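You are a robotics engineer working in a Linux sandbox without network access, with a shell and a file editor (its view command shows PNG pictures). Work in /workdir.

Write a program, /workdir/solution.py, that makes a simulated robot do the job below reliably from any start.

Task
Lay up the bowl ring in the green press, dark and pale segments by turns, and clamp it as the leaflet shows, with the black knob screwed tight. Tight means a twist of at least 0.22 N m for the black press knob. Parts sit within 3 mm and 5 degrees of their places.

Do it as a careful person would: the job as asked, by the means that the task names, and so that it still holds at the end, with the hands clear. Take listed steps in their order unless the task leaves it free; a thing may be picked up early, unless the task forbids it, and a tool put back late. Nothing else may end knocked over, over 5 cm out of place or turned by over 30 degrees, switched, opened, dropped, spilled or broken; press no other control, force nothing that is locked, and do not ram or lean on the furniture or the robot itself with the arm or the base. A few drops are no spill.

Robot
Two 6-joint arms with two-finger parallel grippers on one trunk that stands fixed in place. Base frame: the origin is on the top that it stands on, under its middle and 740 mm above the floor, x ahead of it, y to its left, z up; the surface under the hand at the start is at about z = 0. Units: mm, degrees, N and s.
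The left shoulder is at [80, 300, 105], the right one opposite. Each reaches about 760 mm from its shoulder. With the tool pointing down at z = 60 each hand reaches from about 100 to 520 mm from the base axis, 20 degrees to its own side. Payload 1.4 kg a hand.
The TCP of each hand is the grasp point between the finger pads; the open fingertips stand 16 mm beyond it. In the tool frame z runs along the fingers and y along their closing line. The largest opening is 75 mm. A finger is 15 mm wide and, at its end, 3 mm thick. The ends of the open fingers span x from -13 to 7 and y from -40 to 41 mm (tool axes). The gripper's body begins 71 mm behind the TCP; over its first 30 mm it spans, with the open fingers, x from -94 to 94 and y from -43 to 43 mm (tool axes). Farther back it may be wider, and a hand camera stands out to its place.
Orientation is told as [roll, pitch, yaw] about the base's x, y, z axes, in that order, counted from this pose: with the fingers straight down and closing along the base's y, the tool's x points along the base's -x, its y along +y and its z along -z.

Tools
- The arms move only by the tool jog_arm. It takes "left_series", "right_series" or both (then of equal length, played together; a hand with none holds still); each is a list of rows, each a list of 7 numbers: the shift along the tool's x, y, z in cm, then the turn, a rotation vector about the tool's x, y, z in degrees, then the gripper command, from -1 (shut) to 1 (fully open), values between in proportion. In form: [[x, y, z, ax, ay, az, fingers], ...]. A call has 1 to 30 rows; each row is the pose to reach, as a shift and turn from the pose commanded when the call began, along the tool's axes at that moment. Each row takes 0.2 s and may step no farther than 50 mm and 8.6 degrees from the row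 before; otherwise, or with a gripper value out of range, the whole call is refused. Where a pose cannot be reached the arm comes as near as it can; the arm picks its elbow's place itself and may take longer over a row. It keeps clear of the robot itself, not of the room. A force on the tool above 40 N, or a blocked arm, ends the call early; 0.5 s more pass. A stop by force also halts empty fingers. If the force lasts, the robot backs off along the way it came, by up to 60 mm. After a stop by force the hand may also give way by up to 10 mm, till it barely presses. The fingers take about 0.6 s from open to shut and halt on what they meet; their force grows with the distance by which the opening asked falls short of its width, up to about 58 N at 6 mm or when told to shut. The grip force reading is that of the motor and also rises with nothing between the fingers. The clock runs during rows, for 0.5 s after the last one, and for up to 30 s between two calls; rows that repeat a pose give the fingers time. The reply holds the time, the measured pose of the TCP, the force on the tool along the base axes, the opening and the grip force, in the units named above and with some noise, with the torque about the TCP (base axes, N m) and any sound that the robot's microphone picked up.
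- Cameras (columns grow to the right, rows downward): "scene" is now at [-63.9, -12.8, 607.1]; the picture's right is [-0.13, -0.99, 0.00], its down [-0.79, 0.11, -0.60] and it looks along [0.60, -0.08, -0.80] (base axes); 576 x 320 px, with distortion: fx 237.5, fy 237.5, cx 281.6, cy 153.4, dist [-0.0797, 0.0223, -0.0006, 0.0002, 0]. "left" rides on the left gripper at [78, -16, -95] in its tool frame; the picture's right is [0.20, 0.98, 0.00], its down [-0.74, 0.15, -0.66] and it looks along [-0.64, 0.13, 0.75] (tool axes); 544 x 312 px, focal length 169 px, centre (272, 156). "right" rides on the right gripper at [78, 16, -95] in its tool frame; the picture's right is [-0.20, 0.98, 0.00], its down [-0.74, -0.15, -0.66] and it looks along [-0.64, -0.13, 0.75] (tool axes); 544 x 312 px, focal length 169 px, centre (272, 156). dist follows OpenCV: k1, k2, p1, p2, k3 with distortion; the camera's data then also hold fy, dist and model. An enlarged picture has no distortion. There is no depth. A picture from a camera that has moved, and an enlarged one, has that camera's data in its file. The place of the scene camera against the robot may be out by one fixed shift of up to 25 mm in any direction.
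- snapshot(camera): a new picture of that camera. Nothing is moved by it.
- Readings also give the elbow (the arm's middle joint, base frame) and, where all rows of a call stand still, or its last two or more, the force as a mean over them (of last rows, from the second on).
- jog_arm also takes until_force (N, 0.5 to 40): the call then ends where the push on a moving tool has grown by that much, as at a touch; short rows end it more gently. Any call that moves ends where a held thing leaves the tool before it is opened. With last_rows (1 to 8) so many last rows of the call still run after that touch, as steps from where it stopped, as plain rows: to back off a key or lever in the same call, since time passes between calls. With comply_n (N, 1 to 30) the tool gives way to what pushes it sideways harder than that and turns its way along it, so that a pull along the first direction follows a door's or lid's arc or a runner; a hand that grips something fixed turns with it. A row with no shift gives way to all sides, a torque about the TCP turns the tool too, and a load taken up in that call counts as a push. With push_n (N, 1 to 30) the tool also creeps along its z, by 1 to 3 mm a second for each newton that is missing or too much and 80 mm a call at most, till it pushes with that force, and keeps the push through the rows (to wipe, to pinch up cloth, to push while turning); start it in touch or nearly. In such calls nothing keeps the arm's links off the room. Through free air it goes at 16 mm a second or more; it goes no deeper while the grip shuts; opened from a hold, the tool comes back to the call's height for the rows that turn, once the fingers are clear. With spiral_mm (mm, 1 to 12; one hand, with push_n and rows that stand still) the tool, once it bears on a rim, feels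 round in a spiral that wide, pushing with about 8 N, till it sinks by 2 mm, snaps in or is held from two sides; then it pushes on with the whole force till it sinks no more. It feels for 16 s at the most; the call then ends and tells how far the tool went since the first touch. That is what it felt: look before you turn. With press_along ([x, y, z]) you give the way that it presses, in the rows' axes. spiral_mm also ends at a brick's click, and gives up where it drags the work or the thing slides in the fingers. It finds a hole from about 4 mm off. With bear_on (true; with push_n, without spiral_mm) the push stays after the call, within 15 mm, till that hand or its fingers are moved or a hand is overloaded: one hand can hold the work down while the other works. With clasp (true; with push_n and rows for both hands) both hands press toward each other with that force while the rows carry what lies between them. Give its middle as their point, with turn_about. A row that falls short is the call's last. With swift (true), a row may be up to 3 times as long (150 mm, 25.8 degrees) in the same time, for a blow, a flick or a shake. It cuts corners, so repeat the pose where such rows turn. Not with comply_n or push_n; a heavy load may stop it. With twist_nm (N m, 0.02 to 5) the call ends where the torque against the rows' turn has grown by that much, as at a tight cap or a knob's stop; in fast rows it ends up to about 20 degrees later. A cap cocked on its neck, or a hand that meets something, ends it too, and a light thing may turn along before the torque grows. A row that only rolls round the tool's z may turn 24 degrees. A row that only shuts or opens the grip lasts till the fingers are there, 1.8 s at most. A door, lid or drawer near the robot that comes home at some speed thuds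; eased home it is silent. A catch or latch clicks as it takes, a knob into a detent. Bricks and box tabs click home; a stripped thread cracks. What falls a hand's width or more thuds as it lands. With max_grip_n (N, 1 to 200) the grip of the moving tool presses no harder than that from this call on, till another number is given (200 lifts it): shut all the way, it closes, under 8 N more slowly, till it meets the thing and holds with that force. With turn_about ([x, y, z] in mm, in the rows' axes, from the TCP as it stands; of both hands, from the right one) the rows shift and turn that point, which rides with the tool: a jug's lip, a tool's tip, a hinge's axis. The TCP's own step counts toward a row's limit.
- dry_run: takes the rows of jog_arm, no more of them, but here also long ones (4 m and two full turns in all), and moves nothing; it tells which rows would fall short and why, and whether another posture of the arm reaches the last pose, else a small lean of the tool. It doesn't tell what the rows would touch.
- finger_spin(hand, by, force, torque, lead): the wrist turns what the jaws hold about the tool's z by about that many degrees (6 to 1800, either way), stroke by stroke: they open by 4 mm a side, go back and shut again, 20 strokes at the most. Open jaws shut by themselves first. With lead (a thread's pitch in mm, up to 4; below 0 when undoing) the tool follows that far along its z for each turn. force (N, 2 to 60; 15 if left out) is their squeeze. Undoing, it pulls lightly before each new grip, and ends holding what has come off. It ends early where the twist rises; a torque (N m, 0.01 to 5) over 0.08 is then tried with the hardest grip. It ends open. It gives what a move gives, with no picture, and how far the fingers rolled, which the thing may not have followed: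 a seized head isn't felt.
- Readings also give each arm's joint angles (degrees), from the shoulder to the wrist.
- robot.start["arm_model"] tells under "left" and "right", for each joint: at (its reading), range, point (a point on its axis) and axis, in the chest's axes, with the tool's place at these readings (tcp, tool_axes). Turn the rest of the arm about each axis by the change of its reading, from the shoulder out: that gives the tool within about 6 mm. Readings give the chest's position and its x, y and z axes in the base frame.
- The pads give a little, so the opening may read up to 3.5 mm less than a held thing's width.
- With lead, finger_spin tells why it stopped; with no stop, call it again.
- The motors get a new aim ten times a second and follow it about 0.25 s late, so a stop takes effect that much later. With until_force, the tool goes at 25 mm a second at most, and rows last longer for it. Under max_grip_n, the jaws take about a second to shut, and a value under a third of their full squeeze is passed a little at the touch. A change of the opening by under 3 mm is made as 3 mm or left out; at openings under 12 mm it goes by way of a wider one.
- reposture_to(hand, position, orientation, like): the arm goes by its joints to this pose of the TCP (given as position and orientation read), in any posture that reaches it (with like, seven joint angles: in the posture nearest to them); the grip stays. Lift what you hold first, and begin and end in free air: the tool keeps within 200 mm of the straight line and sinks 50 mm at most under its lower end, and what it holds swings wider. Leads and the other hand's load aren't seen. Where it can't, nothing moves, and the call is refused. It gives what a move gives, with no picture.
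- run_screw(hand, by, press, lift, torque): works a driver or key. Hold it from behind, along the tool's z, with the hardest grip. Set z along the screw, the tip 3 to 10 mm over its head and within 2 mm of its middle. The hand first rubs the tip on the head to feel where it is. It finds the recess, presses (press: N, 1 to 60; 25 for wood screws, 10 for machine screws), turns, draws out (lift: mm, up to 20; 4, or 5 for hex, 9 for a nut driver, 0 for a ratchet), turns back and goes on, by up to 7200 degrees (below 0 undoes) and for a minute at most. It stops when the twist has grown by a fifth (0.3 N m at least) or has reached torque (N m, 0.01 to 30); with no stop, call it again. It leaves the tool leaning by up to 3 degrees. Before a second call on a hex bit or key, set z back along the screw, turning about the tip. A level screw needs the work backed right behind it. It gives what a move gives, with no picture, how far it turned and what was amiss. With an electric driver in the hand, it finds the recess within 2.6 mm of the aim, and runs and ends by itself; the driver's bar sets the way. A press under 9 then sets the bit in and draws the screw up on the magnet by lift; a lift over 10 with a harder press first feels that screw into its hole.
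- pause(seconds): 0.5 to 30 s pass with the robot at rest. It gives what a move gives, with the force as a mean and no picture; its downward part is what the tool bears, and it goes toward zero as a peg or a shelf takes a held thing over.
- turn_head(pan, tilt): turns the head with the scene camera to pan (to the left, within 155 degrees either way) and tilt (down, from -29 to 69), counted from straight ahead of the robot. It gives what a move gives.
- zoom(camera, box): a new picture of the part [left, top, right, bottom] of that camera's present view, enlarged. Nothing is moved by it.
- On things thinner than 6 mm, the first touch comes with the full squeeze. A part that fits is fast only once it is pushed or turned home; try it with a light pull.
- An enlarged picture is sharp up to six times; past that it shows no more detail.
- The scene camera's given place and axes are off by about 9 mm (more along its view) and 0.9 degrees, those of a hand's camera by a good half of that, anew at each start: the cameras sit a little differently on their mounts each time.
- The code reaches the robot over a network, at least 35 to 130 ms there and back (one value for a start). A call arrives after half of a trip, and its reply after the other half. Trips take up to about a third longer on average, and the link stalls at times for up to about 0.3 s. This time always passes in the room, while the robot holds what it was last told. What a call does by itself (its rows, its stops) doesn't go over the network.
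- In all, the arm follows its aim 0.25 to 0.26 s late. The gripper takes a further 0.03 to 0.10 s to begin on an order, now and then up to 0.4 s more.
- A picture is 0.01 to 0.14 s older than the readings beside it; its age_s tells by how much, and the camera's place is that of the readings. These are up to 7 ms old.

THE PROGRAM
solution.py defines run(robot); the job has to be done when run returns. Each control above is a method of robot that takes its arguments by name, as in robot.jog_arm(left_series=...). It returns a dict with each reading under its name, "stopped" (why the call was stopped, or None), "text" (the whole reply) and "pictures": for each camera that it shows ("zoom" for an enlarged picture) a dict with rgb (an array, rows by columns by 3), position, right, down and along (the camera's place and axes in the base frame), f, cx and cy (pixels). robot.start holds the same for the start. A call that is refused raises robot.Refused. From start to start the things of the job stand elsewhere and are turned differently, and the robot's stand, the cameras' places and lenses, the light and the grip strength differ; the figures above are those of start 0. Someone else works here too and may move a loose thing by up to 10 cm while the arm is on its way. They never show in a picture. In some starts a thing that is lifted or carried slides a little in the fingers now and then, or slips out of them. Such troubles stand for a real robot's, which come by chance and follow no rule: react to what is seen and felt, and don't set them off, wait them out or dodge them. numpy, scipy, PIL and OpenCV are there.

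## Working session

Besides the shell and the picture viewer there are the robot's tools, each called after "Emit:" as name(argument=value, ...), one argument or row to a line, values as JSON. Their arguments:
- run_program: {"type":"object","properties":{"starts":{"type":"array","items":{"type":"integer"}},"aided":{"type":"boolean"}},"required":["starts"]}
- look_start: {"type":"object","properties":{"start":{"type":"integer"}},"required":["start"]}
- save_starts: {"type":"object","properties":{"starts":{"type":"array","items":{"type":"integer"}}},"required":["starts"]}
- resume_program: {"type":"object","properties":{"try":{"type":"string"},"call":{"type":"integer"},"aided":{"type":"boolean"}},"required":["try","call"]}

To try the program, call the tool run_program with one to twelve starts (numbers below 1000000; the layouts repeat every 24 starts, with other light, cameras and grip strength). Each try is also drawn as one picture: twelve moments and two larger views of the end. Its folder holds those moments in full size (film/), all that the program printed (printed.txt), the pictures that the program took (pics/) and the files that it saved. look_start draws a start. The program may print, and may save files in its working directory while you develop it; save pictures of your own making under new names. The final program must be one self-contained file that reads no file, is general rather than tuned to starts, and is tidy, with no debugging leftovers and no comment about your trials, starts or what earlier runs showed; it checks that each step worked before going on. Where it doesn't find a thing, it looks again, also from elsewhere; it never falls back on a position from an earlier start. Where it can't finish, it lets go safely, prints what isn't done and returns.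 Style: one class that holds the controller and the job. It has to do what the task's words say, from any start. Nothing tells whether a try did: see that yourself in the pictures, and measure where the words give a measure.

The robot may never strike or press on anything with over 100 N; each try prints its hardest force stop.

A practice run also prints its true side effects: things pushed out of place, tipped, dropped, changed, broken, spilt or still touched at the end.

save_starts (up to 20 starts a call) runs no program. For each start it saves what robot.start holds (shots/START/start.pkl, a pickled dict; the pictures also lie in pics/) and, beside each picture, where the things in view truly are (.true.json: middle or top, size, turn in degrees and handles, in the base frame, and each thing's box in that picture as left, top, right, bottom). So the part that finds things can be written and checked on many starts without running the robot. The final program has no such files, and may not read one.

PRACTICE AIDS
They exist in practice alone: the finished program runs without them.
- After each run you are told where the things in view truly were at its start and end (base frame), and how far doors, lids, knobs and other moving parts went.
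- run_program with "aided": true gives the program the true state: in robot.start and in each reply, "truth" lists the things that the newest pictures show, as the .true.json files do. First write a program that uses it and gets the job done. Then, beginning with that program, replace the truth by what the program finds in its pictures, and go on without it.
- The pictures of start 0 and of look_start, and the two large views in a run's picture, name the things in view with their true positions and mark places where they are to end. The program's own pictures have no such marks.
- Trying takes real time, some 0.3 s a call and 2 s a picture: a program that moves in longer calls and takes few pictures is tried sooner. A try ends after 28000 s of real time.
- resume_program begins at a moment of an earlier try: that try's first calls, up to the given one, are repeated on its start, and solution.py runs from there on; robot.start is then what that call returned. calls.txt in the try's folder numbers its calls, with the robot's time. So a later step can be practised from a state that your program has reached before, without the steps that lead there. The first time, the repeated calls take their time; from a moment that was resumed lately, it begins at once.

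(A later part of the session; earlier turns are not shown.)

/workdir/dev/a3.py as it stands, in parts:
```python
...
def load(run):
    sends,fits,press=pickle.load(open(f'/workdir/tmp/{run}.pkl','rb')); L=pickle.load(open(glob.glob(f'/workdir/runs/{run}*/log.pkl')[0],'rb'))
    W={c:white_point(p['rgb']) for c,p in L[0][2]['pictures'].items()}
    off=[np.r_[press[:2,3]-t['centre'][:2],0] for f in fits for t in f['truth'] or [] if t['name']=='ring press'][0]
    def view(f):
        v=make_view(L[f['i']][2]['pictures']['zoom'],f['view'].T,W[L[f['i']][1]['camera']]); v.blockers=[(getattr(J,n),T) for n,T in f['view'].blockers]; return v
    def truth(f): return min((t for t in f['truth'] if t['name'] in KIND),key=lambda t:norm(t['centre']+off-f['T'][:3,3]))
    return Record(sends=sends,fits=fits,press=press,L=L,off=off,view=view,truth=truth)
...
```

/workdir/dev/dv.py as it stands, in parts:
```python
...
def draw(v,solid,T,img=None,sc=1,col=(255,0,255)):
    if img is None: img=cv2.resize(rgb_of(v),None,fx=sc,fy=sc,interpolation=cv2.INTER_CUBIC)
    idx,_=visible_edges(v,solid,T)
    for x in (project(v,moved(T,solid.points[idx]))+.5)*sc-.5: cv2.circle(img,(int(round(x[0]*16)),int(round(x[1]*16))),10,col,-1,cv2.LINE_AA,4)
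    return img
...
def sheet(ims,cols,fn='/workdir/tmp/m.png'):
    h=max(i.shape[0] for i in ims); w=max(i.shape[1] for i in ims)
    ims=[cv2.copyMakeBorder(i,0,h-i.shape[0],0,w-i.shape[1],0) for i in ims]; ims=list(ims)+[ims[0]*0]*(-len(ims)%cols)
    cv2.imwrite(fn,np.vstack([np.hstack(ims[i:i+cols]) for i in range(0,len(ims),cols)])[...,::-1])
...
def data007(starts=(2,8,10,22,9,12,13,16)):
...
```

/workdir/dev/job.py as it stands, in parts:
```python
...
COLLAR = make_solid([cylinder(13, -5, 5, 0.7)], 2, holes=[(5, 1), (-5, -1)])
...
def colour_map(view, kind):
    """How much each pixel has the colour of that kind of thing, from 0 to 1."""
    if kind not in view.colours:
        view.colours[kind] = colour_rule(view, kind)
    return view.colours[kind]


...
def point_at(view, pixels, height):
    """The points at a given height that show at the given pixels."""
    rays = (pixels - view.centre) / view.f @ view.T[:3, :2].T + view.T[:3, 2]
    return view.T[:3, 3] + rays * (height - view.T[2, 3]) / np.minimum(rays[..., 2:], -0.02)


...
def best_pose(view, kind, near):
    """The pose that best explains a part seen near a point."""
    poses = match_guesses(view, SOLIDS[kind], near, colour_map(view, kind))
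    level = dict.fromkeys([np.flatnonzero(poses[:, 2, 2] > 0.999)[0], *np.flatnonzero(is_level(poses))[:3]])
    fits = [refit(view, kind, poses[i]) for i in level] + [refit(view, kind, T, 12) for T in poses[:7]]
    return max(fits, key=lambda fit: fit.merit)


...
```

```bash
cd /workdir && cat src/70_job.py; cat dev/main_harness.py; cat dev/cfg.json
```

```text
    # --------------------------------------------------------------------------------- handling

    def _candidates(self, kind):
        """The likeliest loose parts of a kind, no more than are still wanted."""
        return sorted((part for part in self.loose if part.kind == kind), key=lambda part: -part.merit)[:self._missing(kind)]

    def _look_at(self, arm, point, radius, kind):
        """Renew the loose parts round a point with a hand's camera, if the arm can get a view of it."""
        for distance in (230, 300, 380):
            choices = np.array(self._viewpoints(arm, point, distance, 30))
            if len(choices):
                slant = tilt(unit((self._tool(arm, choices) @ arm.mount)[:, :3, 3] - point))
                arm.grip = 75.0
                self._travel(arm, choices[np.argmin(slant + 0.3 * abs(choices - arm.joints).max(1))], hold=4)
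                self._inspect(arm, point, radius, kind)
                return

    def _find(self, kind):
        """Loose parts of a kind. If none is known, look with the scene camera and then with the hands."""
        for offset in (0, -35):
            if not self._candidates(kind):
                self._survey()
            patches = [self.board[:3, 3] + [x + offset, y + offset, 20] for x in (-140, 90) for y in (-340, -110, 110, 340)]
            for patch in sorted(patches, key=lambda patch: -abs(patch[1])):
                if not self._candidates(kind):
                    arm = min(self.arms, key=lambda arm: norm(SHOULDER[arm.side] - patch) - 150 * (arm is self.main))
                    self._calibrate(arm)
                    self._look_at(arm, patch, 130, kind)
        if not self._candidates(kind):
            raise RuntimeError(f'no {NAMES[kind]} was found')
        return self._candidates(kind)

    def _approach(self, kind):
        """Choose a part and a grip and bring the hand over it. The plan rests on a look from there."""
        parts, watcher = self._find(kind), None
        for looks in range(5):
            plan = self._plan(parts, self._places(kind))
            if plan is None:
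                self.loose = [part for part in self.loose if not any(part is other for other in parts)]
                raise InterruptedError(f'no way to take the {NAMES[kind]} as it was seen')
            arm, spot = plan.arm, plan.part.T[:3, 3]
            self._calibrate(arm)
            hover = self._raised(arm, plan.tool, 30, back=25)
            if arm is watcher and abs(hover - arm.joints).max() < 12 * looks ** 2:
                return plan
            arm.grip = 75.0
            self._travel(arm, hover, hold=3)
            arm.fix = np.eye(4)
            self._inspect(arm, spot, SOLIDS[kind].radius + 30, kind)
            parts = [part for part in self.loose if part.kind == kind and part.seen and norm(part.T[:3, 3] - spot) < 35]
            if not parts:
                self.loose = [part for part in self.loose if part is not plan.part]
                self._look_at(arm, spot, 130, kind)
                raise InterruptedError(f'the {NAMES[kind]} is not where it was')
            watcher = arm
        raise InterruptedError(f'no steady view of the {NAMES[kind]}')

    def _take(self, plan):
        """Pinch a part as planned and lift it."""
        arm, tip = plan.arm, shift(TIP * Z)
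        before = self._raised(arm, plan.tool, 6, back=20)
        arm.grip = min(75.0, plan.opening)
        self._travel(arm, before, hold=1)
        self._settle(arm, self._tool(arm, before), tip, (3, 6, 3), tries=2)
        self._glide(arm, plan.tool, hold=1)
        self._settle(arm, plan.tool, tip, (1.6, 1.6, 2), tries=4)
        miss = difference(plan.tool @ tip, self._tool(arm) @ tip)
        print('  take', plan.part.kind, plan.width, miss)
        self.loose = [part for part in self.loose if part is not plan.part]
        if norm(miss[:2]) < 4 and -4 < miss[2] < 7:
            self._set_grip(arm, 0, rows=4)
        if abs(arm.opening - plan.width + 1.5) > 4.5 or arm.grip:
            print('  opening', arm.opening)
            self._let_go(arm, plan.opening)
            self._look_at(arm, plan.part.T[:3, 3], 130, plan.part.kind)
            raise InterruptedError(f'the fingers missed the {NAMES[plan.part.kind]}')
        off = difference(inv(self._tool(arm)) @ plan.tool @ plan.held, plan.held) * [1, 0, 1, 0, 1, 0]
        arm.load = Record(kind=plan.part.kind, T=plan.part.T, width=arm.opening, held=nudged(plan.held, off))
        if plan.part.kind == 'plate' and self.plate_rest is None:
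            self.plate_rest = plan.part.T
        self._glide(arm, shift(30 * Z) @ self._tool(arm))
        self._check_load(arm)

    @staticmethod
    def _check_load(arm):
        if arm.opening < arm.load.width - 6:
            raise InterruptedError(f'the {NAMES[arm.load.kind]} slipped out of the fingers')

    def _let_go(self, arm, opening):
        """Take the strain off, open the fingers and draw them away."""
        self._steer(arm, [arm.joints])
        self._set_grip(arm, opening)
        arm.load = None
        self._glide(arm, shift(22 * Z) @ self._tool(arm) @ shift(-8 * Z))

    def _sight_load(self, arm):
        """Measure how the part sits in the fingers. Returns its pose as the camera has it."""
        self._check_load(arm)
        load = arm.load
        middle = (self._tool(arm) @ load.held)[:3, 3]
        view = self._hand_view(arm, np.vstack([self._around(middle + up * Z, SOLIDS[load.kind].radius + 4) for up in (-10, 10)]))
        tool = self._tool(arm)
        fit = fit_held(view, load.kind, tool, load.held)
        print('  load', load.kind, round(fit.support, 2), fit.count, difference(inv(tool) @ fit.T, load.held))
        if fit.support < 0.5:
            raise InterruptedError(f'the {NAMES[load.kind]} does not sit in the fingers as it should')
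        load.held = inv(tool) @ fit.T
        return inv(view.T) @ fit.T

    def _press_view(self, arm):
        centre = self.press[:3, 3]
        return self._hand_view(arm, np.vstack([self._around(centre + PRESS_FLOOR * Z, PRESS_RADIUS), centre + (STUD_TOP + 8) * Z]))

    def _sight_both(self, arm):
        """Measure the load and the press from one stand of the hand, so that its own errors cancel."""
        in_camera = self._sight_load(arm)
        view = self._press_view(arm)
        view.blockers.append((OPAQUE[arm.load.kind], view.T @ in_camera))
        before = view.T
        seen = self._sight_press(arm, view)
        print('  press', seen, difference(view.T, before))
        arm.load.held = nudged(arm.mount, arm.model[6:12]) @ in_camera

    def _set_down(self, arm):
        """Put the load on a free spot of the board, after a look at that spot."""
        load, looked_at = arm.load, None
        for _ in range(4):
            rest = self._plan_rest(arm, load, load.held[None], [load.width], np.zeros(1), arm.joints[5:])
            if not rest:
                raise RuntimeError(f'there is no room to set the {NAMES[load.kind]} down')
            _, tool, final, _ = rest
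            if looked_at is not None and norm(final[:3, 3] - looked_at) < 25:
                break
            self._travel(arm, self._raised(arm, tool, 55), hold=3)
            self._check_load(arm)
            looked_at = final[:3, 3]
            self._inspect(arm, looked_at, SOLIDS[load.kind].radius + 50, None)
        with suppress(InterruptedError):
            self._sight_load(arm)
        _, tool, final, _ = self._plan_rest(arm, load, load.held[None], [load.width], np.zeros(1), arm.joints[5:]) or rest
        self._travel(arm, self._raised(arm, tool, 18))
        self._glide(arm, shift(3 * Z) @ tool, hold=1)
        self._lean(arm, min(self._tool(arm)[2, 3] - tool[2, 3], 8) + 4)
        print('  down', difference(tool, self._tool(arm)), round(tilt(-tool[:3, 2])))
        self._check_load(arm)
        if self._tool(arm)[2, 3] > tool[2, 3] + 11:
            raise InterruptedError('something lies in the way')
        self._let_go(arm, load.width + 16)
        self.loose.append(Record(kind=load.kind, T=final, merit=GOOD_MERIT[load.kind], seen=False))
        self.transfers += 1

    def _lean(self, arm, depth, aside=np.zeros(3)):
        """Aim the load so much lower by the shoulder, and aside by the wrist. What it meets holds it back softly."""
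        J = jacobian(lambda q: self._tool(arm, q) @ arm.load.held, arm.joints)[[0, 1, 5], 3:]
        change = np.r_[0, 0, 0, solve(J.T @ J + 0.05 * np.eye(3), J.T @ aside)] + self._dip(arm, self._tool(arm), depth)
        lead = self._friction(arm, arm.joints) * np.sign(change) * ramp(abs(change), 0.1, 0.25)
        self._steer(arm, [arm.joints + change + lead], hold=1)

    def _goal(self, arm, place):
        """The tool's pose that has the load at a place, as it now sits in the fingers."""
        kind, held = arm.load.kind, arm.load.held
        tools = self._tools_at(kind, place, held)
        joints = self._joints_for(arm, tools)
        costs = self._place_costs(arm, kind, tools) + abs(joints[:, 5] - arm.joints[5]) / 100
        index, _ = self._cheapest(costs, lambda i: 0 if self._room(tools[i], arm.load.width + 6) > -1 else np.inf)
        if index is None:
            raise InterruptedError(f'the {NAMES[kind]} cannot go to its place in this grip')
        return tools[index]

    def _seat(self, arm, place):
        """Seat the segment in the hand in the press's trough.

        It comes down just inside its place, on the low inner step, and slides outward till it drops
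        in against the higher rim. Between neighbours it first comes in from outside, like a wedge.
        """
        outward, load = place[:3, 0], arm.load
        between = any(norm((part.T - place)[:2, 3]) < 55 for part in self.placed + self.loose)

        def miss(label=None):
            error = difference(self._tool(arm) @ load.held, goal @ load.held)
            if label:
                print('   ', label, error[:3] @ place[:3, :3], error[3:] @ place[:3, :3])
            return error[:3] @ place[:3, :3]

        for _ in range(3):
            self._travel(arm, self._raised(arm, shift(18 * between * outward) @ self._goal(arm, place), 32), hold=4)
            self._sight_both(arm)
            goal = self._goal(arm, place)
            inside = self._tool(arm, self._joints_for(arm, shift(2 * Z - 0.6 * outward) @ goal) + self._dip(arm, goal, -6))
            if between:
                self._settle(arm, shift(18 * outward + 24 * Z) @ inside, load.held, (2.5, 8, 2), tries=3)
                self._glide(arm, shift(18 * outward) @ inside, hold=1)
                self._settle(arm, shift(18 * outward) @ inside, load.held, (1.5, 1.5, 1.2), tries=4)
            if not between or miss()[2] < 13:
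                self._glide(arm, inside, hold=1)
                self._settle(arm, inside, load.held, (0.8 if between else 0.6, 2, 1), tries=4 if between else 6)
                self._lean(arm, min(miss('inside')[2], 11) + 2.5)
                for push in (3.5, 7, -5, 7):
                    out, aside, up = miss()
                    if up > 7:
                        break
                    self._lean(arm, up + 3, (push - out) * outward - aside * place[:3, 1])
                    if miss('after')[2] < 1.5 and push > 0:
                        break
            self._check_load(arm)
            if miss()[2] < 2.2:
                break
            self._glide(arm, shift(30 * Z) @ self._tool(arm))
        else:
            raise InterruptedError('the segment does not go down into the trough')
        self._let_go(arm, 32)
        self._note_placed(load.kind, place)

    def _note_placed(self, kind, place):
        self.placed.append(Record(kind=kind, T=place, checked=SOLIDS[kind] is not SEGMENT))
        self.transfers = 0

    def _review(self):
        """Look at the ring from three sides. Segments that do not sit in the trough count as loose again."""
        arm, target, views, been = self.main, self.press[:3, 3] + PRESS_FLOOR * Z, [], [Z]
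        arm.grip = 75.0
        choices = np.array([joints for distance in (220, 280) for joints in self._viewpoints(arm, target, distance, 25)])
        sides = (self._tool(arm, choices) @ arm.mount)[:, :3, 3] - target
        for _ in range(3):
            novelty = norm(unit(sides)[:, None] - been, axis=2).min(1).clip(0, 0.75)
            best = np.argmax(novelty - abs(choices - arm.joints).max(1) / 1000 - norm(sides, axis=1) / 600)
            been.append(unit(sides[best]))
            self._travel(arm, choices[best], hold=4)
            view = self._press_view(arm)
            if self._sight_press(arm, view):
                view.blockers += [(PRESS, self.press)] + [(SEGMENT, part.T) for part in self.placed]
                views.append(view)
        print('  views', len(views), np.array(been[1:]).ravel())
        if len(views) < 2:
            raise InterruptedError('the ring could not be made out')
        for part in self.placed:
            others = [Record(**vars(view) | {'blockers': [b for b in view.blockers if b[1] is not part.T]}) for view in views]
            fit = fit_pose(others, SEGMENT, part.T, [2, 2, 2, 6, 6, 4], [6, 3, 2.5, 2.5])
            error = difference(fit.T, part.T)
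            part.checked = fit.support > 0.6 and norm(error[:2]) < 2.8 and error[2] < 1.3 and norm(error[3:]) < 3.5
            print('  review', part.kind, round(fit.support, 2), fit.count, error[:3] @ part.T[:3, :3], error[3:] @ part.T[:3, :3], part.checked)
            if not part.checked:
                self.loose.append(Record(kind=part.kind, T=fit.T, merit=2, seen=False))
        self.placed = [part for part in self.placed if part.checked]

    def _find_stud(self, arm, place):
        """Set the hole of the part in the hand on the stud's tip. Returns the pose in which it is to end.

        The joints have more play than the hole has round the tip, so the last word is the camera's.
        """
        load, top = arm.load, self._stack_height()
        self._travel(arm, self._raised(arm, shift((STUD_TOP + 8 - top) * Z) @ self._goal(arm, place), 12), hold=4)
        self._sight_both(arm)
        seat = self._goal(arm, place) @ load.held
        mouth = inv(seat) @ shift([*place[:2, 3], top])

        def miss():
            return (self._tool(arm) @ load.held @ mouth)[:3, 3] - [*place[:2, 3], STUD_TOP]

        self._glide(arm, shift((STUD_TOP + 5 - top) * Z) @ seat @ inv(load.held), hold=1)
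        for aside in np.vstack([[0, 0], [0, 0], polygon(1.4, 4), polygon(2.4, 6, 30)]):
            for _ in range(4):
                above = shift([*aside, STUD_TOP + 4 - top]) @ seat @ inv(load.held)
                self._settle(arm, above, load.held @ mouth, (0.4, 2, 5), tries=5)
                before = miss()
                self._sight_both(arm)
                print('    aimed', aside, before, miss())
                if norm(miss()[:2] - aside) < 0.7:
                    break
            self._lean(arm, miss()[2] + 7)
            print('    leaned', miss())
            if miss()[2] < -2.5:
                return seat
            self._lean(arm, -4)
        raise InterruptedError(f'the {NAMES[load.kind]} did not find the stud')

    def _thread(self, arm, place):
        """Slide the plate or the collar in the hand down the stud."""
        load, seat = arm.load, self._find_stud(arm, place)
        for depth in (1, 6, 12):
            self._glide(arm, shift(-depth * Z) @ seat @ inv(load.held), hold=1)
            self._lean(arm, 5)
            self._check_load(arm)
            print('    lowered', difference(self._tool(arm) @ load.held, seat))
            if (self._tool(arm) @ load.held)[2, 3] < seat[2, 3] + 6:
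                break
        else:
            self._glide(arm, shift((STUD_TOP + 8 - self._stack_height()) * Z) @ seat @ inv(load.held))
            raise InterruptedError(f'the {NAMES[load.kind]} does not slide down the stud')
        self._let_go(arm, load.width + 16)
        self._note_placed(load.kind, place)
        self._glide(arm, shift(25 * Z) @ self._tool(arm))

    def _swing(self, arm, height, way):
        """The joint angles that swing the hand round the stud, clockwise for way 1, in steps of
        7.5 degrees and as far as they go. The knob in its grip is at the given height."""
        knob = self._tool(arm) @ arm.load.held
        yaws = np.degrees(np.arctan2(knob[1, 0], knob[0, 0])) - way * 7.5 * np.arange(33)
        joints = self._joints_for(arm, shift([*self.press[:2, 3], height]) @ turn(np.outer(yaws, Z)) @ inv(arm.load.held))
        return joints[:1 + np.cumprod(leeway(joints[1:]) > -1).sum()]

    def _stroke(self, arm, height):
        """Turn the knob in the fingers as far as the wrist goes, or till it is tight. Returns the angle.

        The twist is read at rest, between short moves.
        """
        path, start = self._swing(arm, height, 1)[1:], self._tool(arm)
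        while len(path) and arm.twist < TIGHTENING:
            steps = 6 if arm.twist < 0.17 else 2
            self._follow(arm, path[:steps])
            path = path[steps:]
        return (30 - difference(self._tool(arm), start)[5]) % 360 - 30

    def _screw(self, arm, place):
        """Screw down the knob, which the hand holds on the stud's tip, stroke by stroke."""
        load, travel, turned = arm.load, THREAD_TOP - self._stack_height(), 0
        load.held = load.held @ turn(np.degrees(np.arctan2(-load.held[1, 0], load.held[1, 1])) * Z)
        for _ in range(70):
            height = place[2, 3] + max(0, travel - THREAD_PITCH * turned / 360)
            try:
                turned += self._stroke(arm, height - (3 if turned < 400 else 1))
                print('    stroke', round(turned), arm.twist, arm.joints, arm.opening, self.robot.t)
                if arm.twist >= TIGHTENING:
                    break
                self._set_grip(arm, 68)
                load.held = pose(DOWN, [-6, 0, 1])
                back = self._swing(arm, height, -1)
                self._follow(arm, back[:1 + (len(back) - 1) // 8 * 8], hold=1)  # its six lobes repeat every 8 steps
                self._set_grip(arm, 0, rows=2)
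            except InterruptedError as trouble:
                print(f'Turning on: {trouble}.')
                self._get_in_step(arm)
        tight = arm.twist >= TIGHTENING
        self._let_go(arm, 68)
        self._glide(arm, shift(25 * Z) @ self._tool(arm))
        if not tight or turned < 0.7 * 360 * travel / THREAD_PITCH:
            raise RuntimeError('the knob did not screw down tight')
        self._note_placed('knob', place)

    def _recover(self):
        """Empty the hands: set down what they still hold, and look for what they have lost."""
        for arm in filter(lambda arm: arm.load, self.arms):
            self._get_in_step(arm)
            self._set_grip(arm, 0)
            if arm.opening > arm.load.width - 6:
                self._glide(arm, shift(30 * Z) @ self._tool(arm))
                self._set_down(arm)
            else:
                self._let_go(arm, 20)
                self._survey()

    def mark(self, label):
        pass

    def _assemble(self):
        """Bring the parts to their places in the leaflet's order."""
        for _ in range(45):
            kind = next(filter(self._missing, SOLIDS), None)
            if kind is None:
                return
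            try:
                self.mark(kind)
                self._recover()
                if any(not part.checked and part.kind != kind for part in self.placed):
                    self._review()
                    continue
                plan = self._approach(kind)
                print(kind, plan.arm.side, plan.part.T[:3, 3].round(), 'direct' if plan.place is not None else 'transfer', round(plan.cost, 1), round(tilt(-plan.tool[:3, 2])), getattr(self.robot, 't', 0))
                self._take(plan)
                if plan.place is None:
                    self._set_down(plan.arm)
                elif SOLIDS[kind] is SEGMENT:
                    self._seat(plan.arm, plan.place)
                elif kind == 'knob':
                    self._find_stud(plan.arm, plan.place)
                    self.mark('onknob')
                    self._screw(plan.arm, plan.place)
                else:
                    self._thread(plan.arm, plan.place)
            except (InterruptedError, self.robot.Refused) as trouble:
                print(f'Starting this step afresh: {trouble}.')
        raise RuntimeError(f'the {NAMES[kind]} could not be brought to its place')

    def do(self):
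        for arm in self.arms:
            self._park(arm)
        self._find_board()
        self.main = min(self.arms, key=lambda arm: norm(SHOULDER[arm.side][:2] - self.press[:2, 3]))
        self._survey()
        self._calibrate(self.main)
        self._assemble()
        self._park(self.main)


def run(robot):
    BowlRingJob(robot).do()
import sys; sys.path.insert(0,'/workdir/dev')
from harness import *
import job,os,json
def run(robot):
    R=Rec(robot); keep_code(); cfg=json.load(open('/workdir/dev/cfg.json')); sys.stdout=open('out.txt','w',buffering=1)
    try:
        if cfg.get('state'):
            j=job.BowlRingJob.__new__(job.BowlRingJob); j.__dict__.update(pickle.load(open(cfg['state'],'rb'))); j.robot=R
            base=int(cfg['state'].split('_')[-1][:-4]); json.dump(cfg,open('cfg.json','w'))
        else: j=job.BowlRingJob(R); base=0
        def mark(label):
            d={k:v for k,v in vars(j).items() if k not in('robot','mark')}; pickle.dump(d,open(f'state_{label}_{base+len(R.log)-1}.pkl','wb'))
        j.mark=mark
        try:
            if cfg.get('code'): exec(open(cfg['code']).read(),dict(vars(job),j=j,R=R))
            elif cfg.get('state'): j._assemble()
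            else: j.do()
        except RuntimeError as e: print('END',e)
        except BaseException: print(traceback.format_exc()); raise
    finally: R.save(); sys.stdout=sys.__stdout__
{"state":"/workdir/runs/014_start4/state_onknob_488.pkl","code":"/workdir/dev/e4.py"}
```

```bash
cd /workdir; cat dev/t7.py; cat dev/t8.py; cat dev/ed.py; cat dev/harness.py; ls runs | tail -12
```

```text
# planner feasibility on all layouts, from surveys of the saved starts' truth (approximate attitudes)
from dv import *
import json,glob
def world(s):
    st=pickle.load(open(f'/workdir/shots/{s}/start.pkl','rb')); j=J.BowlRingJob(Record(start=st)); th={}
    for f in glob.glob(f'/workdir/shots/{s}/pics/*.true.json'):
        for t in json.load(open(f))['things']: th[t['name'],tuple(t['centre'])]=t
    c=[t['centre'] for t in th.values() if 'plate' in t['name']]; p=[t['centre'] for t in th.values() if t['name']=='ring press']
    c=np.array(c[0])-[90,-200,0] if c else np.array(p[0]); c[2]=0
    j.press=shift(c); j.board=shift(c+[30,0,0]); j.main=min(j.arms,key=lambda a:norm(SHOULDER[a.side][:2]-c[:2]))
    for t in th.values():
        if t['name'] not in KIND: continue
        k=KIND[t['name']]; loc=np.array(t['centre'])-j.board[:3,3]; out=np.sign(loc[0])*X if abs(loc[0])-170>abs(loc[1])-350 else np.sign(loc[1])*Y
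        R=turn((t['yaw']+90)*Z); tl=t['tilt']
        if k in('dark','pale') and tl>50: R=R@turn(90*(1 if t['centre'][0]%2 else -1)*Y); tl=abs(tl-90)
        T=shift(t['centre'])@turn(tl*np.cross(Z,out))@R
        j.loose.append(Record(kind=k,T=T,seen=True,merit=2))
    for a in j.arms: a.parked=True; a.model[:6]=np.random.default_rng(s+seed).normal(0,1.8,6)*(seed>0)
    return j
seed=int(sys.argv[1])
for s in map(int,sys.argv[2:]) if sys.argv[2:] else range(24):
    j=world(s); out=[]; t0=time.time()
    for kind in('dark','pale','plate','collar','knob'):
        for it in range(14):
            parts=[p for p in j.loose if p.kind==kind]
            if not parts: break
            p=j._plan(parts,j._places(kind))
            if not p: out.append(f'!{kind}{[q.T[:3,3].round().tolist() for q in parts]}'); break
            tl=tilt(-p.tool[:3,2])
            if p.place is None: r=j._plan_rest(p.arm,p.part,p.held[None],[p.width],np.zeros(1),j._joints_for(p.arm,p.tool)[5:]); out.append(f"{p.arm.side[0].upper()}{tl:.0f}>{tilt(-r[1][:3,2]):.0f}"+("?" if p.cost>24 else "")); p.part.T=r[2]; j.transfers+=1
            else: j.transfers=0; out.append(kind[0]+(f'{tl:.0f}' if tl>5 else '')+(f'({p.cost:.0f})' if p.cost>4 else '')); j.loose=[q for q in j.loose if q is not p.part]; j.placed.append(Record(kind=kind,T=p.place))
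    print(s,' '.join(out),f'{time.time()-t0:.0f}s',flush=True)
import sys; sys.argv=['',0,'99'][:2]+['2']
src=open('t7.py').read().split('seed=int')[0]; seed=0; exec(src)
for s in(2,10):
    j=world(s); p=[p for p in j.loose if p.kind=='collar'][0]; print(p.T)
    j.loose=[p]; w=grips('collar',p.T); a=j.arms[0]; q=j._joints_for(a,w.tool); ok=np.flatnonzero(leeway(q)>0); print(len(w.tool),len(ok))
    res=[]
    for i in ok:
        hand=[(FINGER,w.tool[i]@f) for f in finger_poses(w.width[i]+10)]; F=np.vstack([moved(T,s.points) for s,T in hand]); B=moved(w.tool[i],BODY.points)
        r=[F[:,2].min(),distance_to([(BOARD,j.board)],F),distance_to([(BOARD,j.board)],B),j._room_behind(np.vstack([F,B])),distance_to([(COLLAR,p.T)],F),distance_to([(PRESS,j.press)],np.vstack([F,B]))]
        res.append([min(r),w.width[i],tilt(-w.tool[i,:3,2]),w.cost[i],*q[i],*r])
    res=np.array(res); print(res[np.argsort(-res[:,0])[:6]].round(0))
for pitch in (0,10,20,30,35,40,45):
    print(pitch,[max(r for r in range(300,800,2) if leeway(inverse('left',shift([60+r,300,12])@turn(-pitch*Y)@turn(y*Z)@pose(DOWN)@shift(-16*Z)))>0) for y in(0,45,90,112)])
class F:
    def __init__(s,name): s.p='/workdir/src/'+name; s.s=open(s.p).read()
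    def rep(s,a,b,cnt=1):
        assert s.s.count(a)>=1,a
        assert cnt!=1 or s.s.count(a)==1,('many',a)
        s.s=s.s.replace(a,b); return s
    def between(s,a,b,new):
        i=s.s.index(a); k=s.s.index(b,i); s.s=s.s[:i]+new+s.s[k:]; return s
    def save(s): open(s.p,'w').write(s.s)
"""dev harness: records every call, so that a run can be replayed offline"""
import sys,pickle,time,traceback; sys.path.insert(0,'/workdir/dev')
import numpy as np
np.set_printoptions(precision=1,suppress=True,linewidth=200)
class Rec:
    def __init__(s,robot): s._r=robot; s.start=robot.start; s.Refused=robot.Refused; s.log=[('start',{},robot.start)]; s.t=0; s.truth=robot.start.get('truth')
    def __getattr__(s,name):
        def f(**k):
            r=getattr(s._r,name)(**k); s.log.append((name,k,r)); s.t=r.get('t',s.t); s.truth=r.get('truth',s.truth); return r
        return f
    def save(s): pickle.dump(s.log,open('log.pkl','wb'))
class Done(BaseException): pass
class Replay:
    class Refused(Exception): pass
    def __init__(s,run):
        import glob; s.log=pickle.load(open(glob.glob(f'/workdir/runs/{run}*/log.pkl')[0],'rb')); s.start=s.log[0][2]; s.i=0; s.t=0; s.truth=s.start.get('truth')
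    def __getattr__(s,name):
        def f(**k):
            s.i+=1
            if s.i>=len(s.log) or s.log[s.i][0]!=name: raise Done(f'{s.i} {name}')
            r=s.log[s.i][2]; s.t=r.get('t',s.t); s.truth=r.get('truth',s.truth); return r
        return f
def keep_code():
    import shutil; shutil.copy('/workdir/dev/job.py','job_used.py')
def load_code(run):
    import glob,importlib.util
    sp=importlib.util.spec_from_file_location('job',glob.glob(f'/workdir/runs/{run}*/job_used.py')[0]); m=importlib.util.module_from_spec(sp); sys.modules['job']=m; sp.loader.exec_module(m); return m
011_start0
012_start4
012_start9
013_start12
013_start4
014_start0
014_start12
014_start4
015_start4
016_start4
017_start4
018_start4
```

```bash
cd /workdir/dev && export OMP_NUM_THREADS=1 && time python t8.py; grep -l collar /workdir/shots/2/pics/*.true.json; python - <<'E'
import json,glob
for s in (2,10):
    for f in glob.glob(f'/workdir/shots/{s}/pics/*scene*.true.json'):
        for t in json.load(open(f))['things']:
            if not 'segment' in t['name']: print(s,t)
E
```

```text
[[ -0.     0.     1.   633.  ]
 [ -0.02  -1.     0.    55.  ]
 [  1.    -0.02   0.    13.  ]
 [  0.     0.     0.     1.  ]]
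6000 315
[[  1.  26.  35.   2. -21.  65.  32.  48.  91. -26.   4.   1.  18.   5.   5.   3.]
 [  1.  26.  35.   2. -21.  66.  31.  49.  91. -26.   2.   1.  16.   4.   5.   1.]
 [  0.  26.  37.   8. -24.  63.  37.  43.  83. -10.   6.   0.  11.   9.   5.   1.]
 [  0.  26.  39.   2. -26.  64.  36.  45.  74. -21.   8.   2.  10.  24.   5.   0.]
 [  0.  26.  37.   8. -24.  64.  36.  44.  84. -10.   3.   0.   8.   7.   5.   0.]
 [ -0.  26.  38.   3. -25.  63.  38.  43.  77. -29.   1.  -0.   4.  14.   6.   1.]]
[[ -0.28  -0.57   0.78 627.  ]
 [  0.9   -0.44   0.   123.  ]
 [  0.34   0.7    0.63  13.  ]
 [  0.     0.     0.     1.  ]]
7500 822
[[ -0.  26.  35.   2. -20.  55.  51.  41.  79. -16.   9.  -0.  18.  22.   5.  -0.]
 [ -0.  26.  32.   2. -19.  61.  39.  51.  80. -17.   9.  -0.  26.  14.   5.   8.]
 [ -1.  26.  41.   4. -11.  51.  60.  31. 108.  -8.   2.  -1.   4.   1.   5.  -0.]
 [ -1.  26.  39.   4. -13.  51.  61.  31. 102.  -9.   4.  -0.   7.   6.   5.  -1.]
 [ -1.  26.  31.   8. -17.  59.  43.  47.  86. -17.   5.  -1.  22.   9.   5.   4.]
 [ -1.  26.  31.   8. -21.  70.  21.  62.  75. -16.   5.  -1.  22.   9.   5.   4.]]
0 [460, 472, 502, 518]
10 [508, 520, 552, 570]
20 [554, 568, 598, 616]
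30 [602, 614, 644, 662]
35 [626, 638, 666, 682]
40 [648, 660, 686, 702]
45 [670, 680, 706, 720]
/workdir/shots/2/pics/000_left.true.json
/workdir/shots/2/pics/000_right.true.json
/workdir/shots/2/pics/000_scene.true.json
2 {'name': 'clear press plate', 'centre': [510.0, -70.0, 33.0], 'size': [156.0, 156.0, 24.0], 'yaw': -90.0, 'tilt': 0, 'foot_top_z': [21.0, 45.0], 'box': [342, 123, 404, 170]}
2 {'name': 'brass collar', 'centre': [633.0, 55.0, 13.0], 'size': [26.0, 26.0, 10.0], 'yaw': 91.0, 'tilt': 90, 'foot_top_z': [-4.0, 30.0], 'box': [325, 107, 334, 115]}
2 {'name': 'black press knob', 'centre': [376.0, -198.0, 25.0], 'size': [44.0, 40.0, 22.0], 'yaw': -125.0, 'tilt': 0, 'foot_top_z': [14.0, 36.0], 'box': [419, 185, 439, 205]}
2 {'name': 'wheel tray', 'centre': [230.0, 920.0, 163.0], 'size': [270.0, 200.0, 45.0], 'yaw': 89.0, 'tilt': 0, 'foot_top_z': [140.0, 185.0]}
2 {'name': 'truck chassis', 'centre': [460.0, 900.0, 149.0], 'size': [170.0, 60.0, 18.0], 'yaw': 92.0, 'tilt': 0, 'foot_top_z': [140.0, 158.0], 'box': [17, 71, 59, 88]}
2 {'name': 'truck chassis', 'centre': [460.0, 900.0, 167.0], 'size': [170.0, 60.0, 18.0], 'yaw': 91.0, 'tilt': 0, 'foot_top_z': [158.0, 176.0], 'box': [13, 66, 55, 83]}
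10 {'name': 'clear press plate', 'centre': [510.0, -70.0, 33.0], 'size': [156.0, 156.0, 24.0], 'yaw': -90.0, 'tilt': 0, 'foot_top_z': [21.0, 45.0], 'box': [324, 125, 377, 167]}
10 {'name': 'brass collar', 'centre': [627.0, 123.0, 13.0], 'size': [26.0, 26.0, 10.0], 'yaw': 26.0, 'tilt': 51, 'foot_top_z': [-2.0, 29.0], 'box': [288, 111, 296, 116]}
10 {'name': 'black press knob', 'centre': [447.0, -241.0, 20.0], 'size': [44.0, 40.0, 22.0], 'yaw': -175.0, 'tilt': 90, 'foot_top_z': [-9.0, 49.0], 'box': [406, 164, 419, 180]}
10 {'name': 'ring press', 'centre': [420.0, 130.0, 57.0], 'size': [184.0, 184.0, 86.0], 'yaw': -90.0, 'tilt': 0, 'foot_top_z': [14.0, 100.0], 'box': [244, 134, 310, 186]}
10 {'name': 'bowl ring board', 'centre': [450.0, 130.0, 11.0], 'size': [700.0, 340.0, 21.0], 'yaw': -90.0, 'tilt': 0, 'foot_top_z': [0.0, 21.0], 'box': [158, 106, 409, 229]}
10 {'name': 'bowl ring leaflet', 'centre': [768.0, 129.0, 133.0], 'size': [420.0, 193.0, 265.0], 'yaw': -94.0, 'tilt': 0, 'foot_top_z': [0.0, 265.0], 'box': [235, 6, 375, 119]}
real	0m1.959s
user	0m1.885s
sys	0m0.048s
```

```bash
cd /workdir && ls shots/2/pics; ls runs/007_start2 runs/007_start2/film | head -40; python - <<'E'
import json,glob
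for s in range(24):
    for f in glob.glob(f'/workdir/shots/{s}/pics/*scene*.true.json'):
        th=json.load(open(f))['things']
        b=[t for t in th if t['name']=='bowl ring board']; l=[t for t in th if 'leaflet' in t['name']]
        print(s,[ (t['centre'],t['size'],t['yaw']) for t in b+l])
E
```

```text
000_left.json
000_left.png
000_left.true.json
000_right.json
000_right.png
000_right.true.json
000_scene.json
000_scene.png
000_scene.true.json
runs/007_start2:
calls.txt
film
film.png
log.pkl
pics
printed.txt
solution.py

runs/007_start2/film:
00_0s.png
01_8s.png
02_13s.png
03_25s.png
04_31s.png
05_45s.png
06_52s.png
07_65s.png
08_71s.png
09_82s.png
10_87s.png
11_97s.png
0 [([400.0, -220.0, 11.0], [700.0, 340.0, 21.0], -90.0)]
1 [([400.0, -220.0, 11.0], [700.0, 340.0, 21.0], -90.0)]
2 []
3 []
4 [([400.0, -220.0, 11.0], [700.0, 340.0, 21.0], -90.0)]
5 []
6 []
7 []
8 [([450.0, 130.0, 11.0], [700.0, 340.0, 21.0], -90.0)]
9 [([400.0, -220.0, 11.0], [700.0, 340.0, 21.0], -90.0)]
10 [([450.0, 130.0, 11.0], [700.0, 340.0, 21.0], -90.0), ([768.0, 129.0, 133.0], [420.0, 193.0, 265.0], -94.0)]
11 [([400.0, -220.0, 11.0], [700.0, 340.0, 21.0], -90.0)]
12 [([350.0, -220.0, 11.0], [700.0, 340.0, 21.0], -90.0)]
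13 []
14 [([450.0, 130.0, 11.0], [700.0, 340.0, 21.0], -90.0)]
15 [([450.0, 130.0, 11.0], [700.0, 340.0, 21.0], -90.0)]
16 []
17 [([450.0, 130.0, 11.0], [700.0, 340.0, 21.0], -90.0), ([787.0, 149.0, 133.0], [420.0, 193.0, 265.0], -82.0)]
18 [([450.0, 130.0, 11.0], [700.0, 340.0, 21.0], -90.0)]
19 []
20 []
21 [([400.0, -220.0, 11.0], [700.0, 340.0, 21.0], -90.0)]
22 [([450.0, 130.0, 11.0], [700.0, 340.0, 21.0], -90.0), ([772.0, 100.0, 133.0], [420.0, 193.0, 265.0], -99.0)]
23 [([450.0, 130.0, 11.0], [700.0, 340.0, 21.0], -90.0), ([772.0, 122.0, 133.0], [420.0, 193.0, 265.0], -99.0)]
```

View /workdir/shots/10/pics/000_scene.png

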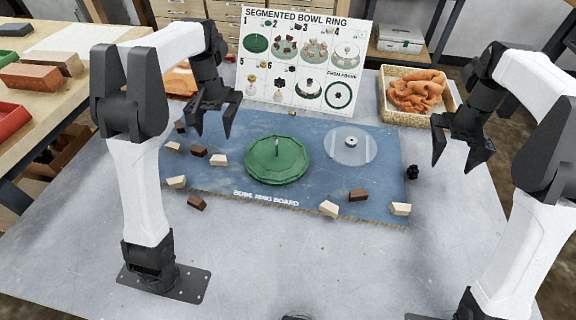

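```bash
cd /workdir/dev && cat dv.py | head -70; python - <<'E'
import pickle
for s in (2,10):
    log=pickle.load(open(f'/workdir/runs/007_start{s}/log.pkl','rb'))
    seen=set()
    for e in log:
        r=e[2] if isinstance(e,tuple) else e
        for t in (r.get('truth') or []) if isinstance(r,dict) else []:
            t2=t if isinstance(t,dict) else None
            if t2 and ('leaflet' in t2['name'] or 'collar' in t2['name']):
                k=(t2['name'],tuple(t2['centre']))
                if k not in seen: seen.add(k); print(s,t2)
E
```

```text
"""dev drawing + dataset helpers"""
import sys,pickle,time; sys.path.insert(0,'/workdir/dev')
import numpy as np, cv2
import job as J
from job import *
np.set_printoptions(precision=2,suppress=True,linewidth=200)
def rgb_of(v): return v.rgb.astype(np.uint8)
def draw(v,solid,T,img=None,sc=1,col=(255,0,255)):
    if img is None: img=cv2.resize(rgb_of(v),None,fx=sc,fy=sc,interpolation=cv2.INTER_CUBIC)
    idx,_=visible_edges(v,solid,T)
    for x in (project(v,moved(T,solid.points[idx]))+.5)*sc-.5: cv2.circle(img,(int(round(x[0]*16)),int(round(x[1]*16))),10,col,-1,cv2.LINE_AA,4)
    return img
def crop(v,solid,T,size=200,text=''):
    c=project(v,T[None,:3,3])[0]; r=solid.radius*1.35*v.f/norm(T[:3,3]-v.T[:3,3]); k=size/2/r
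    img=cv2.warpAffine(rgb_of(v),np.array([[k,0,size/2-k*c[0]],[0,k,size/2-k*c[1]]]),(size,size),flags=cv2.INTER_CUBIC)
    idx,_=visible_edges(v,solid,T)
    for x in (project(v,moved(T,solid.points[idx]))-c)*k+size/2: cv2.circle(img,(int(round(x[0]*16)),int(round(x[1]*16))),9,(255,0,255),-1,cv2.LINE_AA,4)
    cv2.putText(img,text,(2,11),0,.38,(0,0,0),3); cv2.putText(img,text,(2,11),0,.38,(255,255,0),1); return img
def sheet(ims,cols,fn='/workdir/tmp/m.png'):
    h=max(i.shape[0] for i in ims); w=max(i.shape[1] for i in ims)
    ims=[cv2.copyMakeBorder(i,0,h-i.shape[0],0,w-i.shape[1],0) for i in ims]; ims=list(ims)+[ims[0]*0]*(-len(ims)%cols)
    cv2.imwrite(fn,np.vstack([np.hstack(ims[i:i+cols]) for i in range(0,len(ims),cols)])[...,::-1])
KIND={'walnut segment':'dark','maple segment':'pale','clear press plate':'plate','brass collar':'collar','black press knob':'knob'}
def data007(starts=(2,8,10,22,9,12,13,16)):
    for s in starts:
        L=pickle.load(open(f'/workdir/runs/007_start{s}/log.pkl','rb')); W={c:white_point(p['rgb']) for c,p in L[0][2]['pictures'].items()}; op={}
        for nm,k,r,t in L:
            for h in('left','right'):
                if h+'_opening' in r: op[h]=r[h+'_opening']
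            if nm=='zoom':
                p=r['pictures']['zoom']; v=make_view(p,camera_pose(p),W[k['camera']]); v.cam=k['camera']; v.s=s; v.tag=t; v.truth=r.get('truth'); v.free=np.ones(v.size[::-1],np.uint8)
                if v.cam!='scene':
                    import kin
                    Xc=inv(kin.Tread(L[0][2],v.cam))@camera_pose(L[0][2]['pictures'][v.cam]); v.tool=v.T@inv(Xc)
                    v.blockers=[(FINGER,v.tool@f) for f in finger_poses(op[v.cam])]
                    v.free=1-cv2.dilate(silhouette(v,v.blockers),np.ones((31,31),np.uint8))
                yield v
2 {'name': 'brass collar', 'centre': [633.0, 55.0, 13.0], 'size': [26.0, 26.0, 10.0], 'yaw': 91.0, 'tilt': 90, 'foot_top_z': [-4.0, 30.0]}
2 {'name': 'bowl ring leaflet', 'centre': [791.0, 123.0, 133.0], 'size': [420.0, 193.0, 265.0], 'yaw': -96.0, 'tilt': 0, 'foot_top_z': [0.0, 265.0]}
10 {'name': 'brass collar', 'centre': [627.0, 123.0, 13.0], 'size': [26.0, 26.0, 10.0], 'yaw': 26.0, 'tilt': 51, 'foot_top_z': [-2.0, 29.0]}
10 {'name': 'bowl ring leaflet', 'centre': [768.0, 129.0, 133.0], 'size': [420.0, 193.0, 265.0], 'yaw': -94.0, 'tilt': 0, 'foot_top_z': [0.0, 265.0]}
```

```bash
cd /workdir/dev && export OMP_NUM_THREADS=1 && cat > t9.py <<'E'
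from dv import *
ims=[]
for v in data007((2,10)):
    if v.cam!='scene' and v.tag and 'collar' in str(v.tag):
        c=np.array(v.tag['centre']) if isinstance(v.tag,dict) else None
        col=colour_map(v,'collar')*v.free; y,x=np.unravel_index(cv2.GaussianBlur(col,(0,0),5).argmax(),col.shape)
        near=point_at(v,np.array([[x,y]],float),13)[0]
        f=best_pose(v,'collar',near); print(v.s,v.cam,f.merit,f.T[:3,3],f.T[:3,2],v.T[:3,3])
        ims.append(draw(v,COLLAR,f.T))
sheet(ims,2)
E
python t9.py
```

```text
2 left 1.745538325398578 [638.41  61.8    3.09] [1.   0.03 0.  ] [535.6 160.7 130.7]
2 left 1.7317653481986506 [638.19  61.82   2.95] [-1.   -0.05  0.04] [535.6 160.7 130.7]
2 left 1.7009348111577411 [633.8   60.4    0.45] [1.   0.06 0.  ] [509.8  21.6 151.8]
2 left 1.6922939694231416 [634.52  60.73  -0.64] [ 1.    0.06 -0.03] [509.8  21.6 151.8]
10 left 1.633092977301754 [632.96 119.14  19.64] [0.76 0.01 0.64] [541.6 214.8 142.1]
10 left 1.5354596067097694 [633.54 118.41  18.36] [ 0.77 -0.01  0.63] [541.6 214.8 142.1]
10 left 1.5865434419315214 [632.28 118.45  18.5 ] [ 0.78 -0.03  0.62] [541.4 214.9 143.9]
10 left 1.5692188586208984 [633.55 117.23  17.43] [0.76 0.01 0.66] [541.4 214.9 143.9]
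```

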